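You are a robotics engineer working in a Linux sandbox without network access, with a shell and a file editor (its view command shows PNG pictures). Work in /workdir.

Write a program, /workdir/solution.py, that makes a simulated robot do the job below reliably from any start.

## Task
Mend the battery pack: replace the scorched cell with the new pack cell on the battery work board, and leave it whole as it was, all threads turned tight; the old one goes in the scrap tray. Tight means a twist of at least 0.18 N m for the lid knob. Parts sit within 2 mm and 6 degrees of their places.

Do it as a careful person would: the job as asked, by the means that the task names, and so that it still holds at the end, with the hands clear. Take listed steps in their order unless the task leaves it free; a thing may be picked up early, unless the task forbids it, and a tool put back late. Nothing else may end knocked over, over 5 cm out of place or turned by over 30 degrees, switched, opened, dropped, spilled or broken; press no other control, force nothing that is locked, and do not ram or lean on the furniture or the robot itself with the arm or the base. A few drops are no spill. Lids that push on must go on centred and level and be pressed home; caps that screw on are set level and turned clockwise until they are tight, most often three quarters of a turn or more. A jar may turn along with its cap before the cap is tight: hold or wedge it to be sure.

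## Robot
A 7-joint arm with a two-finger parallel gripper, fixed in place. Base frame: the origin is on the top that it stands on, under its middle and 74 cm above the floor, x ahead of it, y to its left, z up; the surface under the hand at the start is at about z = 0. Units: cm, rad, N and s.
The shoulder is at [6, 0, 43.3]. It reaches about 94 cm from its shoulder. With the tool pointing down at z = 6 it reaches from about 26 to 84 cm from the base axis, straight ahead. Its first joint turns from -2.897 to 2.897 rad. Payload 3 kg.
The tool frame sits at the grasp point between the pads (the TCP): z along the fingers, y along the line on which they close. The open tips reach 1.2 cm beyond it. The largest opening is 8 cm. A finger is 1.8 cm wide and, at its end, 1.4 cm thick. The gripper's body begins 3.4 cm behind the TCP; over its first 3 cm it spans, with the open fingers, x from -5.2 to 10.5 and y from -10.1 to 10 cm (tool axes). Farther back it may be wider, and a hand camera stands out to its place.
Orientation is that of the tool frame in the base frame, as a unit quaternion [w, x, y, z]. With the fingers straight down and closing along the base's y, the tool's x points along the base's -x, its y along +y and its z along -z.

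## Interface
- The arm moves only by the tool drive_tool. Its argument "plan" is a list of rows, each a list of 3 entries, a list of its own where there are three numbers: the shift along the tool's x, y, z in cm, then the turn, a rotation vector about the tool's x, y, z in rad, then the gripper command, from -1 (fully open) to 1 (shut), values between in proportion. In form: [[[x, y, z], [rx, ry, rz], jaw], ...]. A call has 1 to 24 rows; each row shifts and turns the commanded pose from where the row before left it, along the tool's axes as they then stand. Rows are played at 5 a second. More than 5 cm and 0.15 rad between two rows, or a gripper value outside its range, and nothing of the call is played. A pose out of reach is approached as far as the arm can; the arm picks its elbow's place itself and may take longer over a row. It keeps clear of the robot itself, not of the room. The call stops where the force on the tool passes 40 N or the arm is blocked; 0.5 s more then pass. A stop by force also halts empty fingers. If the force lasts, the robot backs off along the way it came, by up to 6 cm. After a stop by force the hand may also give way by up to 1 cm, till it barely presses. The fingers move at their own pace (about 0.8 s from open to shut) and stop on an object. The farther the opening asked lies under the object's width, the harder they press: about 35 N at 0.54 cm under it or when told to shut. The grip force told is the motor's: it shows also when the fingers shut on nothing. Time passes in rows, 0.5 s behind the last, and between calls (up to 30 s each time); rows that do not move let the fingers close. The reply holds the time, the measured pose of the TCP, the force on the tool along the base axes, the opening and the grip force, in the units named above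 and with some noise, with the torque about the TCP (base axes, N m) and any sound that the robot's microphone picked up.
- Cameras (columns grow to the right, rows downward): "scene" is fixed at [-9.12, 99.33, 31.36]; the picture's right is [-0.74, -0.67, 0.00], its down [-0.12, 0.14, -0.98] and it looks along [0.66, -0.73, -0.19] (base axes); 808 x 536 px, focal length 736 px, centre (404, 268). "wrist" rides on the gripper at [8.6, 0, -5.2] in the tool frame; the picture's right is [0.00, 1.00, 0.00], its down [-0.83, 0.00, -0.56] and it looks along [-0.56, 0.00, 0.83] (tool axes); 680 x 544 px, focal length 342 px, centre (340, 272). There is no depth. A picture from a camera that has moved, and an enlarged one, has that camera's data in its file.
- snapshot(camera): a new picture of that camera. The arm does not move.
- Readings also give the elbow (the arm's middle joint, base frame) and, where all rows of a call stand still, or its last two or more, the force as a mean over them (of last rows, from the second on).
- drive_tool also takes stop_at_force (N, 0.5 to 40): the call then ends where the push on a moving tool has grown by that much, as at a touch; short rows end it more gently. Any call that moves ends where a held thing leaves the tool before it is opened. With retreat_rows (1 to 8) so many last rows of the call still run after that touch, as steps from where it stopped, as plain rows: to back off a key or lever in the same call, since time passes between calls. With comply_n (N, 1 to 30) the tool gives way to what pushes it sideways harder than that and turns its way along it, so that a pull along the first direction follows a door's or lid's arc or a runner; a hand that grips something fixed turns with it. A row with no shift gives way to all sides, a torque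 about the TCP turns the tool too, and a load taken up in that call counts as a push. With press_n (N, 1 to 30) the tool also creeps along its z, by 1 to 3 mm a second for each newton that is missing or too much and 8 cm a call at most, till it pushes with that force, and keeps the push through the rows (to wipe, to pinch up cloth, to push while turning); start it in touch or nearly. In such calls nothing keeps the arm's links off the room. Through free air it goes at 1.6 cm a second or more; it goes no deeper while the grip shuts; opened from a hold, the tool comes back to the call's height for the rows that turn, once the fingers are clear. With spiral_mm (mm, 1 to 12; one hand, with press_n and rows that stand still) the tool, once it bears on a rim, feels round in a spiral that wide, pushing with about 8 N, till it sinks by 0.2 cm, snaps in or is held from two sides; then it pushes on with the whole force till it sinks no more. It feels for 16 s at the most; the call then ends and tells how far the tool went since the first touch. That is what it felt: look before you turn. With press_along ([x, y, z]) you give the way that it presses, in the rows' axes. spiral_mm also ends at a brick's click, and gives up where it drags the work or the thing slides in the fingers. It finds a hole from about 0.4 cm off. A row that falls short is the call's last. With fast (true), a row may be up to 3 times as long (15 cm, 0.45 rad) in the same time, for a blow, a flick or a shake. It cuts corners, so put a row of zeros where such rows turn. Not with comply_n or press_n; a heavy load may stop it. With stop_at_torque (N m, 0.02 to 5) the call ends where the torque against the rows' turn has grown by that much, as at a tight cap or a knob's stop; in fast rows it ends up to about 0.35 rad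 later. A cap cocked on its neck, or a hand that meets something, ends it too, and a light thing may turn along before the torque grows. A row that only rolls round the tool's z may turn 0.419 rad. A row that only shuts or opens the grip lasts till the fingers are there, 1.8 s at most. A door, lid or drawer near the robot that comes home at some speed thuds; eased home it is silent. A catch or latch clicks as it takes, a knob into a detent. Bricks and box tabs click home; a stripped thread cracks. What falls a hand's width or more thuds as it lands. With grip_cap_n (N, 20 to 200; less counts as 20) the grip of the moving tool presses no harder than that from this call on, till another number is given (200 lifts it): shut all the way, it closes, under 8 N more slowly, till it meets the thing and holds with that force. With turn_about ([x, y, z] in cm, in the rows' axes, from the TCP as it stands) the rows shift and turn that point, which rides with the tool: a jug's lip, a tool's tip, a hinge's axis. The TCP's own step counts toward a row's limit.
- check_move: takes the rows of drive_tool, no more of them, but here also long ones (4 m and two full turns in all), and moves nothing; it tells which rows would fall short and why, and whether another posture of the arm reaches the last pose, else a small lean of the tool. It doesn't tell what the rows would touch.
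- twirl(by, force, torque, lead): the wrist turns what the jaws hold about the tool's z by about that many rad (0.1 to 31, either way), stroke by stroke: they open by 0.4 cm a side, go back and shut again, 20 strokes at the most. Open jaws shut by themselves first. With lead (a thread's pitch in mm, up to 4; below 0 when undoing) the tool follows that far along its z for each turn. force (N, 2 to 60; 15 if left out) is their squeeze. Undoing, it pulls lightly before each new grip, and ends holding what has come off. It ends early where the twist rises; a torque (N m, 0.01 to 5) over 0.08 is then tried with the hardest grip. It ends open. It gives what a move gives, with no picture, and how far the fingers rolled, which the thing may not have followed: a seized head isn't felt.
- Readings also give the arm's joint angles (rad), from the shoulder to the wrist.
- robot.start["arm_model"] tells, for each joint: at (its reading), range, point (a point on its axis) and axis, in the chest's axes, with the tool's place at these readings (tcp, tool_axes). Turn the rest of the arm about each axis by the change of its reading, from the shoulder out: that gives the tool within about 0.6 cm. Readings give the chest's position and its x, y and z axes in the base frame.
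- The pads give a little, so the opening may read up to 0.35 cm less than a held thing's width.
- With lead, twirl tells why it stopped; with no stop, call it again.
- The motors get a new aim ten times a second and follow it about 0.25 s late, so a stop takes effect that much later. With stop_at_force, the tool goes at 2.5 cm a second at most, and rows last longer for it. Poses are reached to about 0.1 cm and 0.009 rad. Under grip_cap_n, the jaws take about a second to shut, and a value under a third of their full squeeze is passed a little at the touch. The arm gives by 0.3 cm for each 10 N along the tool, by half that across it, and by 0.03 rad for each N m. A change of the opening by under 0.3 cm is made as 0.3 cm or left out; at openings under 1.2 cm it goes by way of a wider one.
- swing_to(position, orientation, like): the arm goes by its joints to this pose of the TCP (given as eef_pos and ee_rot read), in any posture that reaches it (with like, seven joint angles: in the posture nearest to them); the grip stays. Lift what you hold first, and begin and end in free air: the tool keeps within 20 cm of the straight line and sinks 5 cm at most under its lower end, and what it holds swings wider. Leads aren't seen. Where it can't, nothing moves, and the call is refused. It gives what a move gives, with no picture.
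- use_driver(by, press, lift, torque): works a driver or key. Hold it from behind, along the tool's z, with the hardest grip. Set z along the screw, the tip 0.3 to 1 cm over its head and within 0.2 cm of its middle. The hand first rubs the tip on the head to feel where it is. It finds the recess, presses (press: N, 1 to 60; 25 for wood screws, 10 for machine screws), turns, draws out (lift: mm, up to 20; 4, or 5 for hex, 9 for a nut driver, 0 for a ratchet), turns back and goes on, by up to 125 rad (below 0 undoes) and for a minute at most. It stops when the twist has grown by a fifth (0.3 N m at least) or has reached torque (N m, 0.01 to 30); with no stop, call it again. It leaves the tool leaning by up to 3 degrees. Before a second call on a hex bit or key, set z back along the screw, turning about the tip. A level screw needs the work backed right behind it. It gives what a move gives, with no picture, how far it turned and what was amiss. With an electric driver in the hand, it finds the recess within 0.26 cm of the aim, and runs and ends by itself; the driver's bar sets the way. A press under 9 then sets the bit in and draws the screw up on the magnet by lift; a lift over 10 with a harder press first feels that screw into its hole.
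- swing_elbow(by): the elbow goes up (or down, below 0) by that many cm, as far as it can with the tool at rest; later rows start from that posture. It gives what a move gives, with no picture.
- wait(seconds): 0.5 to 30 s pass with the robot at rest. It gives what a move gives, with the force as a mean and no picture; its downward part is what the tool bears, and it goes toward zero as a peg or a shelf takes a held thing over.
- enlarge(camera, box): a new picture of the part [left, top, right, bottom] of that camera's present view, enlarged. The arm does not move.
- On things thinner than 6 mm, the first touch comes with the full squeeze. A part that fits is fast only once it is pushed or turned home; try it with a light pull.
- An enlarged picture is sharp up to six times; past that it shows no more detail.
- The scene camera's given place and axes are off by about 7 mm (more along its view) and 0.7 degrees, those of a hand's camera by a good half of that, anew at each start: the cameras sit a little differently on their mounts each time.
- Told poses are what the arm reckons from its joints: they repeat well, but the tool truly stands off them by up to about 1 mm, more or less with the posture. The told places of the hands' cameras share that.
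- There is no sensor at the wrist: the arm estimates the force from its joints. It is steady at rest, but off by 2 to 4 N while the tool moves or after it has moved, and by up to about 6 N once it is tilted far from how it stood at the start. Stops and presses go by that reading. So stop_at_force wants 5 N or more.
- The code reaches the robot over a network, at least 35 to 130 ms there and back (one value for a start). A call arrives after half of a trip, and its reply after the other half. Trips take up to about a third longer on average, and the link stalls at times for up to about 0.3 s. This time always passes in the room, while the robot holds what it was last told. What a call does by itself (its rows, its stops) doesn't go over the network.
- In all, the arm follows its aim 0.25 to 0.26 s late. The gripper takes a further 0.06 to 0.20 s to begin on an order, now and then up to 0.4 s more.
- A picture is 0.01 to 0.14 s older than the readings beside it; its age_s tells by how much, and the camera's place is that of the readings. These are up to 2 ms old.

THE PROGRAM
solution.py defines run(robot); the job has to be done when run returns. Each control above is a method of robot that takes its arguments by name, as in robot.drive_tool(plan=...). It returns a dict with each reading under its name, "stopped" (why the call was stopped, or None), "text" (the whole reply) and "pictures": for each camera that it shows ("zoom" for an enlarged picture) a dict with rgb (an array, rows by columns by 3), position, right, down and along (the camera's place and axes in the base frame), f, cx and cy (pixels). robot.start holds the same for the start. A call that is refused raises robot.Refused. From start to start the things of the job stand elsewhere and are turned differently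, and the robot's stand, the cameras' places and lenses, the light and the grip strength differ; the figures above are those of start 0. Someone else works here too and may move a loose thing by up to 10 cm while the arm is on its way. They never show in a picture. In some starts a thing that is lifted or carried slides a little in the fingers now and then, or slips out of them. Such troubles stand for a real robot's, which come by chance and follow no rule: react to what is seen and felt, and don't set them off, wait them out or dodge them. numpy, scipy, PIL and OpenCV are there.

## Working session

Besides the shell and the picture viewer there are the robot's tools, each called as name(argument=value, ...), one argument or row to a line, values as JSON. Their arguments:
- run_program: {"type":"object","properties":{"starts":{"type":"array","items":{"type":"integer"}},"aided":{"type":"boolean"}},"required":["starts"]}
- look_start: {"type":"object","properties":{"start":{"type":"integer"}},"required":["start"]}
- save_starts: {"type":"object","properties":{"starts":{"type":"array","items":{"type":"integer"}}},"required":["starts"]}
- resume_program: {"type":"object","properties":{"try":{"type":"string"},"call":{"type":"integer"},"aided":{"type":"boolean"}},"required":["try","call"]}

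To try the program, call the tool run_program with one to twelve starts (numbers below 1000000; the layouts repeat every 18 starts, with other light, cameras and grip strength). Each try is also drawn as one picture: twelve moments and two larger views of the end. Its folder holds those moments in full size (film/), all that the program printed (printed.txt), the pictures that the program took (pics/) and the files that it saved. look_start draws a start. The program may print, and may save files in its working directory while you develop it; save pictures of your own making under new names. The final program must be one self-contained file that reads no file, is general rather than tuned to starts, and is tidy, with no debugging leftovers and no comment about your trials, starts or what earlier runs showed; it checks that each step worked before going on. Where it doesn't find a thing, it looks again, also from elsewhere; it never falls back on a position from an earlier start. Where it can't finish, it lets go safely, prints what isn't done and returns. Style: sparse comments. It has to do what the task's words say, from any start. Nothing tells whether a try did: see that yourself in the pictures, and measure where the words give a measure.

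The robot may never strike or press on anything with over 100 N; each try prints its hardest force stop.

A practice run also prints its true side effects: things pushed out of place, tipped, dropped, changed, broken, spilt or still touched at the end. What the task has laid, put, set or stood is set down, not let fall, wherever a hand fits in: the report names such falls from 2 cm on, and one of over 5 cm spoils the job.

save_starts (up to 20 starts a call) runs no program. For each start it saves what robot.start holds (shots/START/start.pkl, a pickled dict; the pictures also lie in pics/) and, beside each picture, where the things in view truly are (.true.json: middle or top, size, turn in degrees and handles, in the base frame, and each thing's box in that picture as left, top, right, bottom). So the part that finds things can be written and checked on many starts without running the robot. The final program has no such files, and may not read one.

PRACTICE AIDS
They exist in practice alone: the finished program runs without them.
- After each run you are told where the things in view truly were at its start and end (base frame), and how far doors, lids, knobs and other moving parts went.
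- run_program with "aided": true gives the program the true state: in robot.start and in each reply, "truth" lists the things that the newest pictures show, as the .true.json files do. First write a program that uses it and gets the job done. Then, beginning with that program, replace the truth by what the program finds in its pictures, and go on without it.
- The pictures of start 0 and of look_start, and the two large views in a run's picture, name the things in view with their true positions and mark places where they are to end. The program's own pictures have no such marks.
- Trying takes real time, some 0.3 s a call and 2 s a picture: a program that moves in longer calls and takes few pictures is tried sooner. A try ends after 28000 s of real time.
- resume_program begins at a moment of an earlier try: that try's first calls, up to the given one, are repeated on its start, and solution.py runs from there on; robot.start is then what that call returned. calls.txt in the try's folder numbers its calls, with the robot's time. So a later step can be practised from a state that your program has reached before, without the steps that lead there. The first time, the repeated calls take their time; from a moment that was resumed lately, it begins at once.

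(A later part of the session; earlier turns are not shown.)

```bash
cd /workdir && cat src/c_arm.py && cat src/d_world.py
```

```text
# Moving

DOWN = pitch(np.pi)
SHOULDER = np.array([6, 0, 43.3])


class Trouble(Exception):
    """The job cannot go on."""


class Lost(Exception):
    """The held part has left the fingers."""


def upright(p, yaw):
    return flat(*p, yaw) @ DOWN


def mid_heading(p):
    """The tool's heading at p with the last joint in the middle of its range."""
    return np.arctan2(p[1], p[0] - SHOULDER[0]) + .785


def wrist_turn(tool):
    return wrap(heading(tool) - mid_heading(apply(tool, [0, 0, -21])))


def stretch(tool):
    """How far the arm has to reach from its shoulder to its wrist."""
    to_wrist = apply(tool, [0, 0, -21]) - SHOULDER
    along = to_wrist @ tool[:3, 2]
    return np.hypot(along, np.sqrt(max(to_wrist @ to_wrist - along ** 2, 0)) - 8.8)


def reachable(tool):
    return 24 < stretch(tool) < 70 and abs(wrist_turn(tool)) < 2.72


def glide(start, goal, step):
    """Poses from start to goal, eased at both ends, the way round that the wrist can turn."""
    yaws = heading(start), heading(goal)
    turn = wrap(yaws[1] - yaws[0])
    turn += TURN * np.round((wrist_turn(goal) - wrist_turn(start) - turn) / TURN)
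    lean = flat(yaw=-yaws[0]) @ frame(R=start[:3, :3])
    bend = untwist(flat(yaw=-yaws[1]) @ frame(R=goal[:3, :3]) @ inv(lean))
    shift = goal[:3, 3] - start[:3, 3]
    rows = max(norm(shift) / step, (abs(turn) + norm(bend)) / .14)
    count = int(np.ceil(rows)) + (2 if rows > 1.5 else 0)
    pace = np.ones(max(count, 1))
    if count > 3:
        pace[[1, -2]], pace[[0, -1]] = .7, .3
    return [flat(*start[:3, 3] + s * shift, yaws[0] + s * turn) @ twist(s * bend) @ lean
            for s in np.cumsum(pace) / pace.sum()]


class Arm:
    def __init__(self, robot):
        self.robot, self.camera, self.holding = robot, Camera(), None
        self.offset, self.jaw, self.reply = np.zeros(6), -1., robot.start
        self.aim = self.reading

    @property
    def reading(self):
        w, x, y, z = self.reply['ee_rot']
        return frame(self.reply['eef_pos'], Rotation.from_quat([x, y, z, w]).as_matrix())

    @property
    def pose(self):
        """The tool's pose, made to agree with the told poses of its camera."""
        T = self.reading
        return frame(T[:3, 3] + self.offset[:3], (twist(self.offset) @ T)[:3, :3])

    @property
    def opening(self):
        return self.reply['grip_width']

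    def look(self):
        view = View(self.robot.snapshot(camera='wrist')['pictures']['wrist'], self.camera, self.opening)
        offset = untwist(view.tool @ inv(self.reading))
        offset[:3] = view.tool[:3, 3] - self.reading[:3, 3]
        self.offset += (offset - self.offset) * (.4 if self.offset.any() else 1)
        return view

    def play(self, rows, **options):
        """Plays rows of shift and turn; False where the arm stopped short."""
        for offset in range(0, len(rows), 24):
            start, plan = self.aim, []
            for row in rows[offset:offset + 24]:
                plan.append([list(map(float, row[:3])), list(map(float, row[3:])), self.jaw])
                self.aim = self.aim @ twist(row)
            self.reply = self.robot.drive_tool(plan=plan, **options)
            stopped, here = self.reply['stopped'], self.reading
            lag = untwist(inv(self.aim) @ here)
            astray = norm(lag[:3]) > 1.2 or norm(lag[3:]) > .1
            if stopped and 'on the row' in self.reply['text'] and 'stop_at_torque' not in options:
                way = unit(self.aim[:3, 3] - start[:3, 3])
                self.aim = frame(start[:3, 3] + way * (way @ (here - start)[:3, 3]), self.aim[:3, :3])
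            elif 'press_n' in options:
                self.aim = frame(here[:3, 3], self.aim[:3, :3])
            elif stopped or astray:
                self.aim = here
            if self.holding and (self.opening < self.holding - .5 or 'left the tool' in self.reply['text']):
                self.holding = None
                raise Lost
            if stopped or astray:
                return False
        return True

    def follow(self, poses, **options):
        rows, aim = [], self.aim
        for pose in poses:
            step = untwist(inv(aim) @ pose)
            rows.append(np.r_[step[:3].round(2), step[3:].round(3)])
            aim = aim @ twist(rows[-1])
        return self.play(rows, **options)

    def resync(self):
        lag = untwist(inv(self.aim) @ self.reading)
        if norm(lag[:3]) > .3 or norm(lag[3:]) > .025:
            self.aim = self.reading

    def go(self, *goals, step=4., **options):
        poses = [self.aim]
        for goal in goals:
            if not np.allclose(goal, poses[-1], atol=2e-3):
                poses += glide(poses[-1], goal, step)
        return self.follow(poses[1:], **options)

    def rise(self, height, step=1., **options):
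        return self.go(flat(z=height) @ self.aim, step=step, **options)

    def settle(self, goal, point=(0, 0, 0), turn=False):
        """Corrects the aim till a point of the tool, and if asked its heading, are where they are at goal."""
        for _ in range(7):
            here = apply(self.pose, point)
            miss, yaw = apply(goal, point) - here, turn * wrap(heading(goal) - heading(self.pose))
            if norm(miss[:2]) < .03 and abs(miss[2]) < .08 and abs(yaw) < .003:
                return
            miss = .75 * miss * min(1, .5 / norm(miss))
            self.follow([flat(*here + miss, .75 * yaw) @ flat(*-here) @ self.aim])

    def roll(self, angle, rise=0., rate=.41, **options):
        """Rolls the tool counter-clockwise as seen from above."""
        count = int(np.ceil(abs(angle) / rate))
        marks = np.linspace(0, 1, count + 1)[:, None] * [0, 0, -rise, 0, 0, -angle]
        return self.play(np.diff(np.c_[marks[:, :3].round(2), marks[:, 3:].round(3)], axis=0), **options)

    def stay(self, rows=1, **options):
        return self.play(np.zeros((rows, 6)), **options)

    def open(self, width):
        self.holding, jaw = None, float(np.clip(1 - width / 4, -1, 1))
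        if jaw != self.jaw:
            self.jaw = jaw
            self.stay()

    def close(self, **options):
        self.jaw = 1.
        self.stay(2, **options)
        return self.opening


def hand_boxes(opening):
    """The hand as boxes in the tool frame."""
    half = opening / 2
    boxes = [[[-2.5, -10.1, -5], [2.5, 10.1, -3.4]], [[-3.2, -10.4, -11], [3.2, 10.4, -5]],
             [[-5.2, -1.7, -11], [0, 1.7, -4.6]], [[7.4, -1.6, -9], [10.5, 1.6, -4.6]],
             [[0, -1.6, -11], [11.8, 1.6, -6.2]], [[-8, -8, -32], [8, 8, -11]]]
    for inner, outer, x, back, tip in ((0, 1.45, .92, -1, 1.2), (.3, 2.8, 1.1, -3.4, -1)):
        boxes += [[[-x, half + inner, back], [x, half + outer, tip]], [[-x, -half - outer, back], [x, -half - inner, tip]]]
    return np.array(boxes)


class Space:
    """The table and what stands on it."""

    def __init__(self, points):
        self.points = points.astype(np.float32)

    def gaps(self, T, boxes):
        """How far each box, given in the frame T, is from the nearest thing."""
        centres, halves = boxes.mean(1), (boxes[:, 1] - boxes[:, 0]) / 2
        world, extents = apply(T, centres), halves @ np.abs(T[:3, :3]).T
        gaps = world[:, 2] - extents[:, 2]
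        around = ((self.points > (world - extents).min(0) - 3) & (self.points < (world + extents).max(0) + 3)).all(1)
        if around.any():
            local = apply(inv(T), self.points[around])
            outside = np.maximum(np.abs(local - centres[:, None]) - halves[:, None], 0)
            gaps = np.minimum(gaps, np.sqrt((outside ** 2).sum(2).min(1)))
        return np.minimum(gaps, 3)

    def cost(self, tool, opening):
        """How cramped and awkward a pose of the hand is; infinite where it does not fit."""
        if not reachable(tool):
            return np.inf
        gaps = self.gaps(tool, hand_boxes(opening))
        if gaps.min() < .17:
            return np.inf
        return np.exp(-gaps / .6).sum() + .03 * wrist_turn(tool) ** 2 + .1 * max(stretch(tool) - 66, 0)


# Knowing what stands where

GRID_X, GRID_Y = np.arange(-45, 45.1), np.arange(-22, 15.1)
TALL = 12.


class Observer:
    """Keeps track of the things on the bench and moves the hand among them."""

    def __init__(self, robot):
        self.robot, self.arm = robot, Arm(robot)
        self.bench, self.case = Body(BENCH), Body(CASE)
        self.tray, self.lid = Body(TRAY, name='scrap tray'), Body(LID, name='lid')
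        self.contact, self.new = Body(CONTACT, name='contact board'), Body(CELL, name='new cell')
        self.old, self.cells = Body(OLD_CELL, name='scorched cell'), []
        self.knobs = [Body(KNOB, name='lid knob') for _ in STUDS]
        self.held = self.grip = self.ground = None

    def things(self, *without):
        bodies = (self.bench, self.case, self.tray, self.lid, self.contact, self.new, self.old, *self.cells, *self.knobs)
        return [body for body in bodies if body.T is not None and body not in (self.held, *without)]

    def space(self, *without):
        points = [apply(body.T, body.shape.skin) for body in self.things(*without)]
        return Space(np.vstack([apply(self.bench.T, LEAFLET), *points]))

    def local(self, P):
        return apply(inv(self.bench.T), P)

    def in_tray(self, p):
        return self.tray.T is not None and (np.abs(apply(inv(self.tray.T), p)[:2]) < [5.4, 3.9]).all()

    def level(self, p):
        """The height of what a thing at p would rest on."""
        if self.in_tray(p):
            return self.tray.T[2, 3] + TRAY_FLOOR
        x, y, _ = self.local(p)
        return BOARD_TOP if abs(x) < 29 and abs(y - 5) < 10 else 0.

    def in_work_area(self, p):
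        x, y, _ = self.local(p)
        return abs(x) < 55 and -30 < y < (15.3 if abs(x) < 26 else 24)

    def seat(self, x, z):
        return self.case.T @ flat(x, 0, z)

    def travel(self, goal):
        """Goes up, across and down to goal, as low as leaves room; False where something is in the way down."""
        arm, space = self.arm, self.space()
        arm.resync()
        boxes, step = hand_boxes(arm.opening), 2.5 if self.held else 3.5

        def room(tool):
            gap = space.gaps(tool, boxes).min()
            return min(gap, space.gaps(tool @ self.grip, self.held.shape.boxes).min()) if self.held else gap

        margin = min(1.2, max(.45, min(room(arm.aim), room(goal)) - .05))
        for z in np.arange(max(arm.aim[2, 3], goal[2, 3]), 46):
            over = [frame([*T[:2, 3], z], T[:3, :3]) for T in (arm.aim, goal)]
            if all(room(tool) > margin for tool in [over[0], *glide(*over, .8)]):
                break
        else:
            raise Trouble('there is no free way for the hand')
        low = flat(z=np.clip(TALL, goal[2, 3], z) - goal[2, 3]) @ goal
        if not arm.go(*over, low, step=step):
            raise Trouble('the arm did not get through')
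        if arm.go(goal, step=.5, stop_at_force=14):
            return True
        arm.go(low, step=1.2)
        return False

    def view_of(self, p, height, yaw):
        """A picture of the place p from above, facing as nearly along yaw as there is room for."""
        space = self.space()
        options = product((0, 5, 10, 16), (0, 6, 14), np.arange(-3, 3.1, .5))
        for back, extra, turn in sorted(options, key=lambda option: option[0] + option[1] + 12 * abs(option[2])):
            tool = flat(p[0], p[1], height + extra, yaw + turn) @ flat(-back) @ DOWN
            if reachable(tool) and space.gaps(tool, hand_boxes(8)).min() > 1.5:
                self.travel(tool)
                return self.arm.look()
        raise Trouble('a place cannot be looked at')

    def views_of(self, p, height, count):
        """Pictures of the place p from several sides."""
        now = wrist_turn(self.arm.aim)
        turns = np.array([-2.1, 0, 2.1] if count == 3 else [-.9, .9]) * (1 if now < 0 else -1)
        return [self.view_of(p, height, mid_heading(p) + turn) for turn in turns]

    def find_bench(self):
        arm, scene = self.arm, Camera()
        arm.open(8)
        arm.rise(max(38 - arm.aim[2, 3], 0), step=3)
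        for attempt in range(8):
            if attempt % 4 == 0:
                score, T = match_bench(View(self.robot.snapshot(camera='scene')['pictures']['scene'], scene), step=1.)
            else:
                azimuth = (attempt % 4 - 2) * .9
                arm.go(flat(yaw=azimuth) @ flat(45, 0, 45) @ DOWN)
                score, T = match_bench(arm.look(), step=1.)
            tools = [T @ flat(z=38, yaw=yaw) @ DOWN for yaw in (0, np.pi / 2, np.pi)]
            tools = [tool for tool in tools if reachable(tool)]
            if score > .9 and tools and arm.go(min(tools, key=lambda tool: abs(wrist_turn(tool)))):
                view = arm.look()
                balance(view, match_bench(view, T)[1])
                score, T = match_bench(view, T, .3)
                if score > 1.1:
                    self.assume_pack(T)
                    return view
        raise Trouble('the battery pack was not found')

    def assume_pack(self, T):
        self.bench.T = self.case.T = T
        self.lid.T = self.seat(0, LID_SEAT)
        for knob, x in zip(self.knobs, STUDS):
            knob.T = self.seat(x, KNOB_SEAT)

    def measure_pack(self, views):
        """Measures the closed pack and the hand camera's mount together."""
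        mount = [.4, .4, .4, .01, .01, .01]
        fit(views, [(knob, [1, 1, 0, 0, 0, 0]) for knob in self.knobs], [self.lid], (1., .7, .5, .3), mount)
        a, b = (knob.T[:2, 3] for knob in self.knobs)
        self.assume_pack(flat(*(a + b) / 2, 0, np.arctan2(*(b - a)[::-1])))
        for knob in self.knobs:
            self.align_lobes(knob, views)
        loose = [(body, [1, 1, 0, 0, 0, .1]) for body in (*self.knobs, self.lid, self.case)]
        shares = fit(views, loose, [self.bench], (.3, .2, .12, .06), mount)
        return min(shares) > .4 and norm(self.case.T[:3, 3] - self.bench.T[:3, 3]) < .3

    def survey(self):
        stands = [(-4, -11, 28, np.pi / 2), (4, -1, 21, -np.pi / 2), (-7, 1, 19, 0), (6, -3, 19, np.pi), (0, 0, 16.5, 0)]
        for attempt in range(3):
            self.arm.camera.fix = np.eye(4)
            views = [self.find_bench()]
            for tool in sorted((self.bench.T @ flat(*stand) @ DOWN for stand in stands), key=wrist_turn):
                views.append(self.view_of(tool[:3, 3], tool[2, 3] + attempt, heading(tool) + .4 * attempt))
            if self.measure_pack(views):
                break
        else:
            raise Trouble('the battery pack could not be measured')
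        self.contact.T = self.seat(0, CONTACT_SEAT)
        self.cells = [Body(CELL, self.seat(x, CELL_SEAT)) for x in SLOTS]
        self.map_ground(views)
        for body in (self.tray, self.new):
            if not self.recognise(body, views):
                self.search(body)

    def map_ground(self, views):
        """Notes, on a grid round the pack, the height of bare table and bare board."""
        x, y = np.meshgrid(GRID_X, GRID_Y)
        on_board = (np.abs(x) < 29) & (np.abs(y - 5) < 10)
        self.ground = np.full(x.shape, np.nan)
        for colour, z, where in (('wood', 0, ~on_board), ('board', BOARD_TOP, on_board)):
            for view in views:
                image = cv2.GaussianBlur(share(cv2.blur(view.rgb, (3, 3)), colour) * view.clear(), (0, 0), 1.5)
                self.ground[where & (view.plan(image, self.bench.T @ flat(z=z), GRID_X, GRID_Y) > .7)] = z

    def footprint(self, body, margin):
        """The cells of the grid that lie within margin of a thing."""
        cells = (self.local(apply(body.T, body.shape.corners))[:, :2] - [GRID_X[0], GRID_Y[0]]).round().astype(np.int32)
        mask = cv2.fillConvexPoly(np.zeros(self.ground.shape, np.uint8), cv2.convexHull(cells), 1)
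        return cv2.dilate(mask, cv2.getStructuringElement(cv2.MORPH_ELLIPSE, (2 * margin + 1,) * 2)) > 0

    def align_lobes(self, knob, views):
        trials = []
        for yaw in np.arange(4) * TURN / 32:
            trial = Body(KNOB, knob.T @ flat(yaw=yaw))
            quality = fit(views, [(trial, [.3, .3, 0, 0, 0, .1])], self.things(knob), (.3, .12, .06))[0]
            trials.append((quality, trial.T))
        quality, knob.T = max(trials, key=first)
        return quality

    def measure(self, body, views, reach=.5):
        """Corrects the pose of a resting thing; False, with the pose kept, where it is not seen there."""
        before = body.T
        slack = [1, 1, 0, 0, 0, .3 * (body.shape.order < 9 or abs(body.T[2, 2]) < .9)]
        quality = fit(views, [(body, slack, flat(*body.middle))], self.things(body), (reach, reach / 2, .12, .06))[0]
        if body.shape is KNOB and abs(body.T[2, 2]) > .9:
            quality = self.align_lobes(body, views)
        if quality < .45:
            body.T = before
        return quality >= .45

    def rough_poses(self, body, views):
        """Poses whose silhouettes agree with the patches of the thing's colour, best first, with that agreement."""
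        shape, trials = body.shape, []
        patches = [Patches(view, shape, self.things(body)) for view in views]
        for p in whereabouts(patches, shape, self.level, self.in_work_area)[:3]:
            nearest = sorted(patches, key=lambda own: norm(own.view.project(p) - own.view.centre) / 40
                             + norm(own.view.T[:3, 3] - p))[:3]
            for attitude in attitudes(shape):
                trial = Body(shape, shape.posed(p, attitude))
                if shape is TRAY:
                    trial.T = shape.standing(trial.T, self.level(p))
                agreement = overlay(nearest, trial, 1e-3 if shape is TRAY else 1)
                if agreement > .3 and self.in_work_area(trial.middle):
                    trials.append((agreement, trial.T))
        return sorted(trials, key=first, reverse=True)

    def recognise(self, body, views):
        """Picks the thing out of the views, however it lies."""
        shape, others, trials = body.shape, self.things(body), []
        slack = [1, 1, 0, 0, 0, .3] if shape is TRAY else [1, 1, 1, .2, .2, .3 * (shape.order < 9)]
        for agreement, T in self.rough_poses(body, views)[:3]:
            for start in [T] if shape is TRAY else [T, Body(shape, T).turned_over()]:
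                for phase in np.arange(3 if shape is KNOB else 1) * TURN / 24:
                    trial = Body(shape, start @ flat(yaw=phase))
                    pivot = trial.T @ flat(*shape.middle)
                    quality = fit(views, [(trial, slack, pivot)], others, (min(.4 * shape.radius, 1), .5, .25, .12, .06))[0]
                    trials.append((agreement * quality, trial.T))
        score, T = max(trials, key=first, default=(0, None))
        if score < .22:
            return False
        if body.T is not None and shape.order == 1 and T[:3, 0] @ body.T[:3, 0] < 0:
            T = T @ flat(yaw=np.pi)
        body.T = T
        self.bring_to_rest(body, views)
        return True

    def bring_to_rest(self, body, views):
        """Makes the pose exact where the thing is seen to lie flat on the ground."""
        shape, up = body.shape, body.T[2, :3]
        if shape.order > 8:
            body.T = body.T @ flat(yaw=np.arctan2(up[1], up[0]))
            up = body.T[2, :3]
        ups = [*np.eye(3), *-np.eye(3), *lift(circle(1., 16)[1::2] if shape is KNOB else np.zeros((0, 2)), 0)]
        rest = max(ups, key=lambda rest: rest @ up + 1e-2 * (shape is KNOB and np.count_nonzero(rest) == 2))
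        levelled = shape.posed(body.middle, body.T @ twist([0, 0, 0, *np.cross(rest, up)]))
        resting = Body(shape, shape.standing(levelled, self.level(body.middle)))
        if norm(apply(resting.T, shape.corners) - apply(body.T, shape.corners), axis=1).max() < .4:
            if self.measure(resting, views, .25):
                body.T = resting.T

    def search(self, body):
        """Looks for a thing where it was last, and then all over the bench."""
        last, body.T, views = body.T, None, []
        along = heading(self.bench.T)
        stands = [(apply(self.bench.T, [x, y, 0]), 28, along + quarters * np.pi / 2) for x, y, quarters in
                  ((0, -13, 1), (-24, -13, 1), (-18, 2, 2), (0, 3, -1), (18, 2, 0), (24, -13, 1), (-10, 4, 0), (10, 4, 2),
                   (-38, 0, 0), (38, 0, 2))]
        if last is not None:
            p = apply(last, body.shape.middle)
            stands = [(p, 24, heading(self.arm.aim) + turn) for turn in (0, 2.5)] + stands
        for stand in stands:
            views.append(self.view_of(*stand))
            for _, T in self.rough_poses(body, views[-2:])[:1]:
                closer = self.views_of(apply(T, body.shape.middle), max(apply(T, body.shape.corners)[:, 2].max() + 7, 17), 3)
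                body.T = last
                if self.recognise(body, closer):
                    return
                body.T = None
        raise Trouble(f'the {body.name} was not found')

    def inspect_case(self):
        """Looks along the pack with an empty hand and measures where the case now stands."""
        for attempt in range(3):
            yaws = heading(self.case.T) + np.array([0, np.pi])
            yaw = min(yaws, key=lambda yaw: abs(wrap(yaw - heading(self.arm.aim))))
            view = self.view_of(self.case.T[:3, 3], 16.5 + 3 * attempt, yaw + attempt * np.pi / 2)
            if self.measure(self.case, [view], .3 + .3 * attempt):
                return view
        raise Trouble('the case is not where it was')
```

```bash
cd /workdir && sed -n 1,420p src/d_job.py
```

```text
# The job

STROKE = 5.4
ON_GROUND = [1, 1, .03, 0, 0, .3]


def spot(view, shape, known, level, allowed):
    """Resting poses that explain a patch of the shape's colour in the view, best first, with their scores."""
    rgb, valid = view.rgb, view.clear() > 0
    for body in known:
        if body.shape.colours & shape.colours or body.shape in (CASE, LID, TRAY):
            valid &= cv2.dilate(view.silhouette(body), np.ones((5, 5))) == 0
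    mask = np.max([cv2.GaussianBlur(share(rgb, colour), (0, 0), 1) for colour in shape.colours], 0) > .5
    mask = ndimage.binary_fill_holes(ndimage.binary_opening(mask, iterations=2 if shape is LID else 1)) & valid
    labels, count = ndimage.label(mask)
    found = []
    for label in np.flatnonzero(np.bincount(labels.ravel())[1:] > 40) + 1:
        patch = labels == label
        centre = np.argwhere(patch).mean(0)[::-1]
        if not allowed(view.on_level(centre, BOARD_TOP + 2)[0]):
            continue
        for rest in shape.rests:
            corners = apply(rest, shape.corners)
            rest = flat(*-apply(rest, shape.middle)[:2], -corners[:, 2].min()) @ rest
            height = np.ptp(corners[:, 2]) / 2
            best = (0, None)
            for yaw in np.arange(0, np.pi, .1) if shape.order == 1 or abs(rest[2, 2]) < .5 else [0]:
                uv = centre
                for _ in range(2):
                    z = level(view.on_level(uv, BOARD_TOP + height)[0])
                    body = Body(shape, flat(*view.on_level(uv, z + height)[0, :2], z, yaw) @ rest)
                    drawn = (view.silhouette(body) > 0) & valid
                    moments = cv2.moments(drawn.view(np.uint8))
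                    if not .4 < moments['m00'] / patch.sum() < 3:
                        break
                    uv = uv + centre - np.array([moments['m10'], moments['m01']]) / moments['m00']
                else:
                    best = max(best, ((drawn & patch).sum() / (drawn | patch).sum(), body.T), key=lambda b: b[0])
            if best[0] > .5 and allowed(best[1][:3, 3]):
                found.append(best)
    return sorted(found, key=lambda b: -b[0])


class Job:
    def __init__(self, robot):
        self.robot, self.arm = robot, Arm(robot)
        self.bench, self.case = Body(BENCH), Body(CASE)
        self.tray, self.lid = Body(TRAY, name='scrap tray'), Body(LID, name='lid')
        self.contact, self.new = Body(CONTACT, name='contact board'), Body(CELL, name='new cell')
        self.old, self.cells = Body(OLD_CELL, name='scorched cell'), []
        self.knobs = [Body(KNOB, name='lid knob') for _ in range(2)]
        self.held = self.grip = self.ground = None

    # What stands where

    def things(self, *without):
        bodies = (self.bench, self.case, self.tray, self.lid, self.contact, self.new, self.old, *self.cells, *self.knobs)
        return [body for body in bodies if body.T is not None and body not in without]

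    def space(self, *without):
        points = [apply(body.T, body.shape.skin) for body in self.things(self.held, *without)]
        return Space(np.vstack([apply(self.bench.T, LEAFLET), *points]))

    def local(self, P):
        return apply(inv(self.bench.T), P)

    def level(self, p):
        """The height of what a thing at p would rest on."""
        x, y, _ = self.local(p)
        return BOARD_TOP if abs(x) < 29 and abs(y - 5) < 10 else 0.

    def in_work_area(self, p):
        x, y, _ = self.local(p)
        return abs(x) < 50 and -30 < y < (15.3 if abs(x) < 26 else 22)

    def seat(self, x, z):
        return self.case.T @ flat(x, 0, z)

    # Getting about

    def travel(self, goal, step=None):
        """Goes up, across and down to goal, as low as leaves room for the hand and what it holds."""
        arm, space = self.arm, self.space()
        arm.resync()
        boxes = hand_boxes(arm.opening)

        def room(tool):
            gap = space.gaps(tool, boxes).min()
            return min(gap, space.gaps(tool @ self.grip, self.held.shape.boxes).min()) if self.held else gap

        margin = min(1.2, max(.45, min(room(arm.aim), room(goal)) - .05))
        for z in np.arange(max(arm.aim[2, 3], goal[2, 3]), 46):
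            over = [frame([*T[:2, 3], z], T[:3, :3]) for T in (arm.aim, goal)]
            if all(room(tool) > margin for tool in [over[0], *glide(*over, .8)]):
                break
        else:
            raise Trouble('there is no free way for the hand')
        legs = [T for T, before in zip([*over, goal], [arm.aim, *over]) if not np.allclose(T, before, atol=2e-3)]
        if not arm.go(*legs, step=step or (2.5 if self.held else 3.5)):
            raise Trouble('the arm did not get through')

    def view_of(self, p, height, yaw):
        """A picture of the place p from above, facing as nearly along yaw as there is room for."""
        space = self.space()
        for back, extra, turn in sorted(((back, extra, turn) for back in (0, 5, 10, 16) for extra in (0, 6, 14)
                                         for turn in np.arange(-3, 3.1, .5)),
                                        key=lambda option: option[0] + option[1] + 12 * abs(option[2])):
            tool = flat(p[0], p[1], height + extra, yaw + turn) @ flat(-back) @ DOWN
            if reachable(tool) and space.gaps(tool, hand_boxes(8)).min() > 1.5:
                self.travel(tool)
                return self.arm.look()
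        raise Trouble('a place cannot be looked at')

    # Finding things

    def find_bench(self):
        arm, scene = self.arm, Camera()
        arm.open(8)
        arm.rise(max(38 - arm.aim[2, 3], 0), step=3)
        for attempt in range(8):
            if attempt % 4 == 0:
                score, T = match_bench(View(self.robot.snapshot(camera='scene')['pictures']['scene'], scene), step=1.)
            else:
                azimuth = (attempt % 4 - 2) * .9
                p = (flat(yaw=azimuth) @ flat(45, 0, 45))[:3, 3]
                arm.go(upright(p, azimuth))
                score, T = match_bench(arm.look(), step=1.)
            if score < .9:
                continue
            tools = [T @ flat(z=38, yaw=yaw) @ DOWN for yaw in (0, np.pi / 2, np.pi)]
            tools = [tool for tool in tools if reachable(tool)]
            if tools and arm.go(min(tools, key=lambda tool: abs(wrist_turn(tool)))):
                view = arm.look()
                balance(view, match_bench(view, T)[1])
                score, T = match_bench(view, T, .3)
                if score > 1.1:
                    self.assume_pack(T)
                    return view
        raise Trouble('the battery pack was not found')

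    def assume_pack(self, T):
        self.bench.T = self.case.T = T
        self.lid.T = self.seat(0, LID_SEAT)
        for knob, x in zip(self.knobs, (-STUD_X, STUD_X)):
            knob.T = self.seat(x, KNOB_SEAT)

    def survey(self):
        """Measures the pack and the hand camera's mount together from views all round, and maps the bench."""
        views = [self.find_bench()]
        stands = [(-4, -11, 28, np.pi / 2), (4, -1, 21, -np.pi / 2), (-7, 1, 19, 0), (6, -3, 19, np.pi), (0, 0, 16.5, 0)]
        stands = [self.bench.T @ flat(*stand) @ DOWN for stand in stands]
        for tool in sorted(stands, key=wrist_turn):
            views.append(self.view_of(tool[:3, 3], tool[2, 3], heading(tool)))
        mount = [.4, .4, .4, .01, .01, .01]
        fit(views, [(knob, [1, 1, 0, 0, 0, 0]) for knob in self.knobs], [self.lid], (1., .7, .5, .3), mount)
        a, b = (knob.T[:2, 3] for knob in self.knobs)
        self.assume_pack(flat(*(a + b) / 2, 0, np.arctan2(*(b - a)[::-1])))
        for knob in self.knobs:
            self.align_lobes(knob, views)
        loose = [(body, [1, 1, 0, 0, 0, .1]) for body in (*self.knobs, self.lid, self.case)]
        shares = fit(views, loose, [self.bench], (.3, .2, .12, .06), mount)
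        if min(shares) < .4 or norm(self.case.T[:3, 3] - self.bench.T[:3, 3]) > .3:
            raise Trouble('the battery pack could not be measured')
        self.contact.T = self.seat(0, CONTACT_SEAT)
        self.cells = [Body(CELL, self.seat(x, CELL_SEAT)) for x in SLOTS]
        self.map_ground(views)
        for body in (self.tray, self.new):
            if not self.recognise(body, views):
                self.search(body)

    def map_ground(self, views):
        """Notes, on a grid round the pack, the height of bare table and bare board."""
        xs, ys = np.arange(-45, 45.1), np.arange(-22, 15.1)
        x, y = np.meshgrid(xs, ys)
        on_board = (np.abs(x) < 29) & (np.abs(y - 5) < 10)
        self.ground = np.full(x.shape, np.nan)
        for colour, z, where in (('wood', 0, ~on_board), ('board', BOARD_TOP, on_board)):
            for view in views:
                image = cv2.GaussianBlur(share(cv2.blur(view.rgb, (3, 3)), colour) * view.clear(), (0, 0), 1.5)
                self.ground[where & (view.plan(image, self.bench.T @ flat(z=z), xs, ys) > .7)] = z

    def is_bare(self, P, z):
        i, j = np.round(self.local(P)[:, 1::-1] + [22, 45]).astype(int).T
        inside = (i >= 0) & (i < self.ground.shape[0]) & (j >= 0) & (j < self.ground.shape[1])
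        return inside.all() and (self.ground[i, j] == z).all()

    def align_lobes(self, knob, views):
        trials = []
        for yaw in np.arange(4) * TURN / 32:
            trial = Body(KNOB, knob.T @ flat(yaw=yaw))
            quality = fit(views, [(trial, [.3, .3, 0, 0, 0, .1])], self.things(knob), (.3, .12, .06))[0]
            trials.append((quality, trial.T))
        quality, knob.T = max(trials, key=lambda trial: trial[0])
        return quality

    def measure(self, body, views, reach=.5):
        """Corrects the pose of a resting thing; False, with the pose kept, where it is not seen there."""
        before = body.T
        pivot = flat(*body.middle)
        slack = [1, 1, 0, 0, 0, .3 * (body.shape.order < 9 or tilt(body.T) > 1)]
        quality = fit(views, [(body, slack, pivot)], self.things(body), (reach, reach / 2, .12, .06))[0]
        if body.shape is KNOB and tilt(body.T) < .3:
            quality = self.align_lobes(body, views)
        if quality < .45:
            body.T = before
        return quality >= .45

    def recognise(self, body, views):
        """Picks the thing out of the views, wherever it is."""
        before, trials = body.T, []
        for view in views:
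            for overlap, T in spot(view, body.shape, self.things(body), self.level, self.in_work_area)[:3]:
                trial = Body(body.shape, T)
                slack = [1, 1, 0, 0, 0, .3 * (body.shape.order < 9 or tilt(T) > 1)]
                quality = fit(views, [(trial, slack, flat(*trial.middle))], self.things(body))[0]
                trials.append((overlap * quality, trial.T))
        score, T = max(trials, key=lambda trial: trial[0], default=(0, None))
        if score < .25:
            return False
        if before is not None and body.shape.order == 1 and T[:3, 0] @ before[:3, 0] < 0:
            T = T @ flat(yaw=np.pi)
        body.T = T
        return True

    def search(self, body):
        """Looks for a thing where it was last, and then all over the bench."""
        along = heading(self.bench.T)
        stands = [(apply(self.bench.T, [x, y, 0]), 28, along + yaw) for x, y, yaw in
                  ((0, -13, np.pi / 2), (0, 3, -np.pi / 2), (-18, 2, np.pi), (18, 2, 0), (-24, -13, np.pi / 2),
                   (24, -13, np.pi / 2), (-10, 4, 0), (10, 4, np.pi))]
        if body.T is not None:
            stands = [(body.middle, 22, heading(self.arm.aim) + turn) for turn in (0, 2.5)] + stands
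        before, body.T = body.T, None
        self.arm.open(8)
        for stand in stands:
            view = self.view_of(*stand)
            body.T = before
            if self.recognise(body, [view]):
                closer = self.view_of(body.middle, 17, heading(view.tool) + 1)
                if self.recognise(body, [view, closer]) and self.measure(body, [closer]):
                    return
            body.T = None
        raise Trouble(f'the {body.name} was not found')

    def inspect_case(self):
        """Looks along the pack with an empty hand and measures where the case now stands."""
        for attempt in range(3):
            yaws = heading(self.case.T) + np.array([0, np.pi])
            yaw = min(yaws, key=lambda yaw: abs(wrap(yaw - heading(self.arm.aim))))
            view = self.view_of(self.case.T[:3, 3], 16.5 + 3 * attempt, yaw + attempt * np.pi / 2)
            if self.measure(self.case, [view], .3 + .3 * attempt):
                return view
        raise Trouble('the case is not where it was')

    # Taking and leaving

    def grasps(self, body):
        """Ways to hold an upright part, as the tool's pose in the part's frame, each with a cost."""
        shape = body.shape
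        turns = [np.pi / 8] if shape is KNOB else [0] if shape.order > 1 else [0, np.pi]
        leans = (0, .2, -.2, .35, .5) if shape is OLD_CELL else (0,)
        return [(flat(z=z, yaw=turn) @ pitch(lean) @ DOWN, rank + 3 * abs(lean))
                for rank, z in enumerate(shape.holds) for turn in turns for lean in leans]

    def choose(self, body, grasps, goals=()):
        """The part's pose, the grasp and the goal that leave the hand most room at both ends."""
        space, opening, best = self.space(body), body.shape.width + 1.4, (np.inf, None, None, None)
        for grasp, cost in grasps:
            start = min(((space.cost(T @ grasp, opening) + .1 * abs(wrist_turn(T @ grasp) - wrist_turn(self.arm.aim)), T)
                         for T in body.shape.variants(body.T)), key=lambda option: option[0])
            if cost + start[0] < best[0]:
                end = min(((extra + space.cost(T @ grasp, opening), T) for T, extra in goals),
                          key=lambda option: option[0], default=(0, None))
                best = min(best, (cost + start[0] + end[0], start[1], grasp, end[1]), key=lambda option: option[0])
        return None if best[1] is None else best[1:]

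    def approach(self, body, grasp):
        """Brings the open fingers round a part; False where it is not there."""
        arm, planned = self.arm, body.T
        arm.open(body.shape.width + 1.4)
        self.travel(flat(z=5) @ planned @ grasp)
        if not self.measure(body, [arm.look()]):
            self.search(body)
            return False
        body.T = max(body.shape.variants(body.T), key=lambda T: np.trace(T[:3, :3].T @ planned[:3, :3]))
        if norm(body.T[:3, 3] - planned[:3, 3]) > .6:
            return False
        tool = body.T @ grasp
        arm.go(flat(z=2.5) @ tool, step=1.5)
        if not arm.go(tool, step=.5, stop_at_force=10):
            arm.rise(4)
            return False
        arm.settle(tool, turn=body.shape.order == 1)
        return True

    def seize(self, body):
        """Shuts the fingers on a resting part and notes how it sits in them."""
        arm = self.arm
        if abs(arm.close() - body.shape.width) > .3:
            return False
        view = arm.look()
        body.T = flat(*view.tool[:3, 1] * (view.tool[:3, 1] @ (view.tool[:3, 3] - body.middle))) @ body.T
        rough = body.T
        if body.shape is KNOB and tilt(body.T) < .3:
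            self.align_lobes(body, [view])
        roll = .015 * (body.shape.order > 8)
        level = flat(*view.tool[:3, 3], heading(view.tool))
        quality = fit([view], [(body, [.2, .1, 0, roll, roll, .05 * (body.shape.order < 9)], level)],
                      self.things(body), (.3, .15, .06))[0]
        if quality < .3 or norm(body.T[:3, 3] - rough[:3, 3]) > .5:
            body.T = rough
        self.held, self.grip, arm.holding = body, inv(view.tool) @ body.T, arm.opening
        self.seen_grip, self.grip_quality = self.fit_grip(view, self.grip)
        return True

    def fit_grip(self, view, grip):
        trial = Body(self.held.shape, view.tool @ grip)
        roll = .02 if trial.shape.order > 8 else .002
        quality = fit([view], [(trial, [.5, .05, .5, roll, .1, .02], view.tool)], (), (.5, .25, .12, .06))[0]
        return inv(view.tool) @ trial.T, quality

    def check_grip(self):
        """Measures how the held part has slid in the fingers."""
        view = self.arm.look()
        seen, quality = self.fit_grip(view, self.seen_grip)
        if quality < .7 * self.grip_quality:
            slides = [twist([x, 0, z, 0, angle, 0]) for x in (-.6, 0, .6) for z in (-.2, .4, 1) for angle in (-.2, 0, .2)]
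            seen, quality = max([(seen, quality), *(self.fit_grip(view, slide @ self.seen_grip) for slide in slides)],
                                key=lambda trial: trial[1])
        slide = seen @ inv(self.seen_grip)
        corners = apply(self.grip, self.held.shape.corners)
        if quality > .5 * self.grip_quality and np.abs(apply(slide, corners) - corners).max() > .08:
            self.grip, self.seen_grip = slide @ self.grip, seen
        self.held.T = view.tool @ self.grip
        return view

    def pick(self, body, goals=lambda: ()):
        """Takes an upright part so that it can be put at one of the goals; gives that goal."""
        for _ in range(6):
            if tilt(body.T) > .35:
                self.stand_up(body)
                continue
            plan = self.choose(body, self.grasps(body), goals())
            if plan is None:
                raise Trouble(f'the hand finds no room round the {body.name}')
            body.T, grasp, goal = plan
            if self.approach(body, grasp):
                if self.seize(body):
                    return goal
                self.let_go(body.shape.width + 1.4)
        raise Trouble(f'the {body.name} could not be taken')

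    def let_go(self, opening=None):
        arm = self.arm
        if self.held:
            self.held.T, opening = arm.pose @ self.grip, opening or arm.opening + 1.4
        self.held = None
        arm.open(opening)
        arm.rise(4, step=1.2)

    def tool_for(self, goal):
        """The tool's pose that puts the held part at goal; a round part may be turned about its axis."""
        tool = goal @ inv(self.grip)
        if self.held.shape.order > 1 and tilt(goal) < .3:
            yaw = wrap(heading(goal) - heading(tool), TURN / self.held.shape.order) * (self.held.shape is not KNOB)
            tool = goal @ flat(yaw=yaw) @ inv(self.grip)
        return tool

    def set_down(self, goal):
        arm, body = self.arm, self.held
        self.travel(flat(z=2) @ self.tool_for(goal))
        self.check_grip()
        tool = self.tool_for(goal)
        arm.go(flat(z=.8) @ tool, step=.6, stop_at_force=12)
        arm.go(flat(z=-.1) @ tool, step=.3, stop_at_force=8)
        self.let_go()
        body.T = flat(*body.T[:2, 3], goal[2, 3], heading(body.T) - heading(goal)) @ frame(R=goal[:3, :3])

    def free_places(self, body, rest=np.eye(4), yaws=None, gap=3.5):
        """Bare places where a thing can rest well clear of the others, nearest to the pack first."""
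        shape, found = body.shape, []
        rest = flat(*-apply(rest, shape.middle)[:2], -min(apply(rest, shape.corners)[:, 2].min(), 0)) @ rest
        size = np.ptp(apply(rest, shape.corners), axis=0)[:2]
        x, y = np.meshgrid(*(np.linspace(-s / 2 - 1.2, s / 2 + 1.2, int(s) + 4) for s in size))
        footprint = np.c_[x.ravel(), y.ravel(), np.zeros(x.size)]
        others = [(cKDTree(apply(other.T, other.shape.skin)[::3, :2]), gap + 3 * (other in (self.new, self.tray)))
                  for other in self.things(body, self.bench, *self.cells)]
        for x in np.arange(-36, 36.1, 2):
            for y in np.arange(-19, 12):
                for yaw in yaws or [0]:
                    T = self.bench.T @ flat(x, y, 0, yaw)
                    P, z = apply(T, footprint), self.level(T[:3, 3])
                    if self.is_bare(P, z) and all(tree.query(P[:, :2])[0].min() > need - 1.2 for tree, need in others):
                        found.append((flat(z=z) @ T @ rest, .05 * norm(T[:2, 3] - body.middle[:2]) + .2 * abs(yaw)))
        return sorted(found, key=lambda place: place[1])

    def park(self):
        """Sets the held part down upright on a free place."""
        body, space = self.held, self.space()
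        yaws = [0] if body.shape.order > 1 else [0, np.pi / 2, -np.pi / 2]
        best = (np.inf, None)
        for place, cost in self.free_places(body, yaws=yaws):
            if cost > best[0]:
                break
            for T in body.shape.variants(place)[::max(1, body.shape.order // 8)]:
                tool = self.tool_for(T)
                turning = .1 * abs(wrist_turn(tool) - wrist_turn(self.arm.aim))
                best = min(best, (cost + turning + space.cost(tool, body.shape.width + 1.4), T), key=lambda b: b[0])
        if best[1] is None:
            raise Trouble(f'there is no free place for the {body.name}')
        self.set_down(best[1])

    def recover(self):
        """Finds the part that has slipped out of the fingers."""
        body, self.held = self.held, None
        body.T = self.arm.pose @ self.grip
        self.search(body)
```

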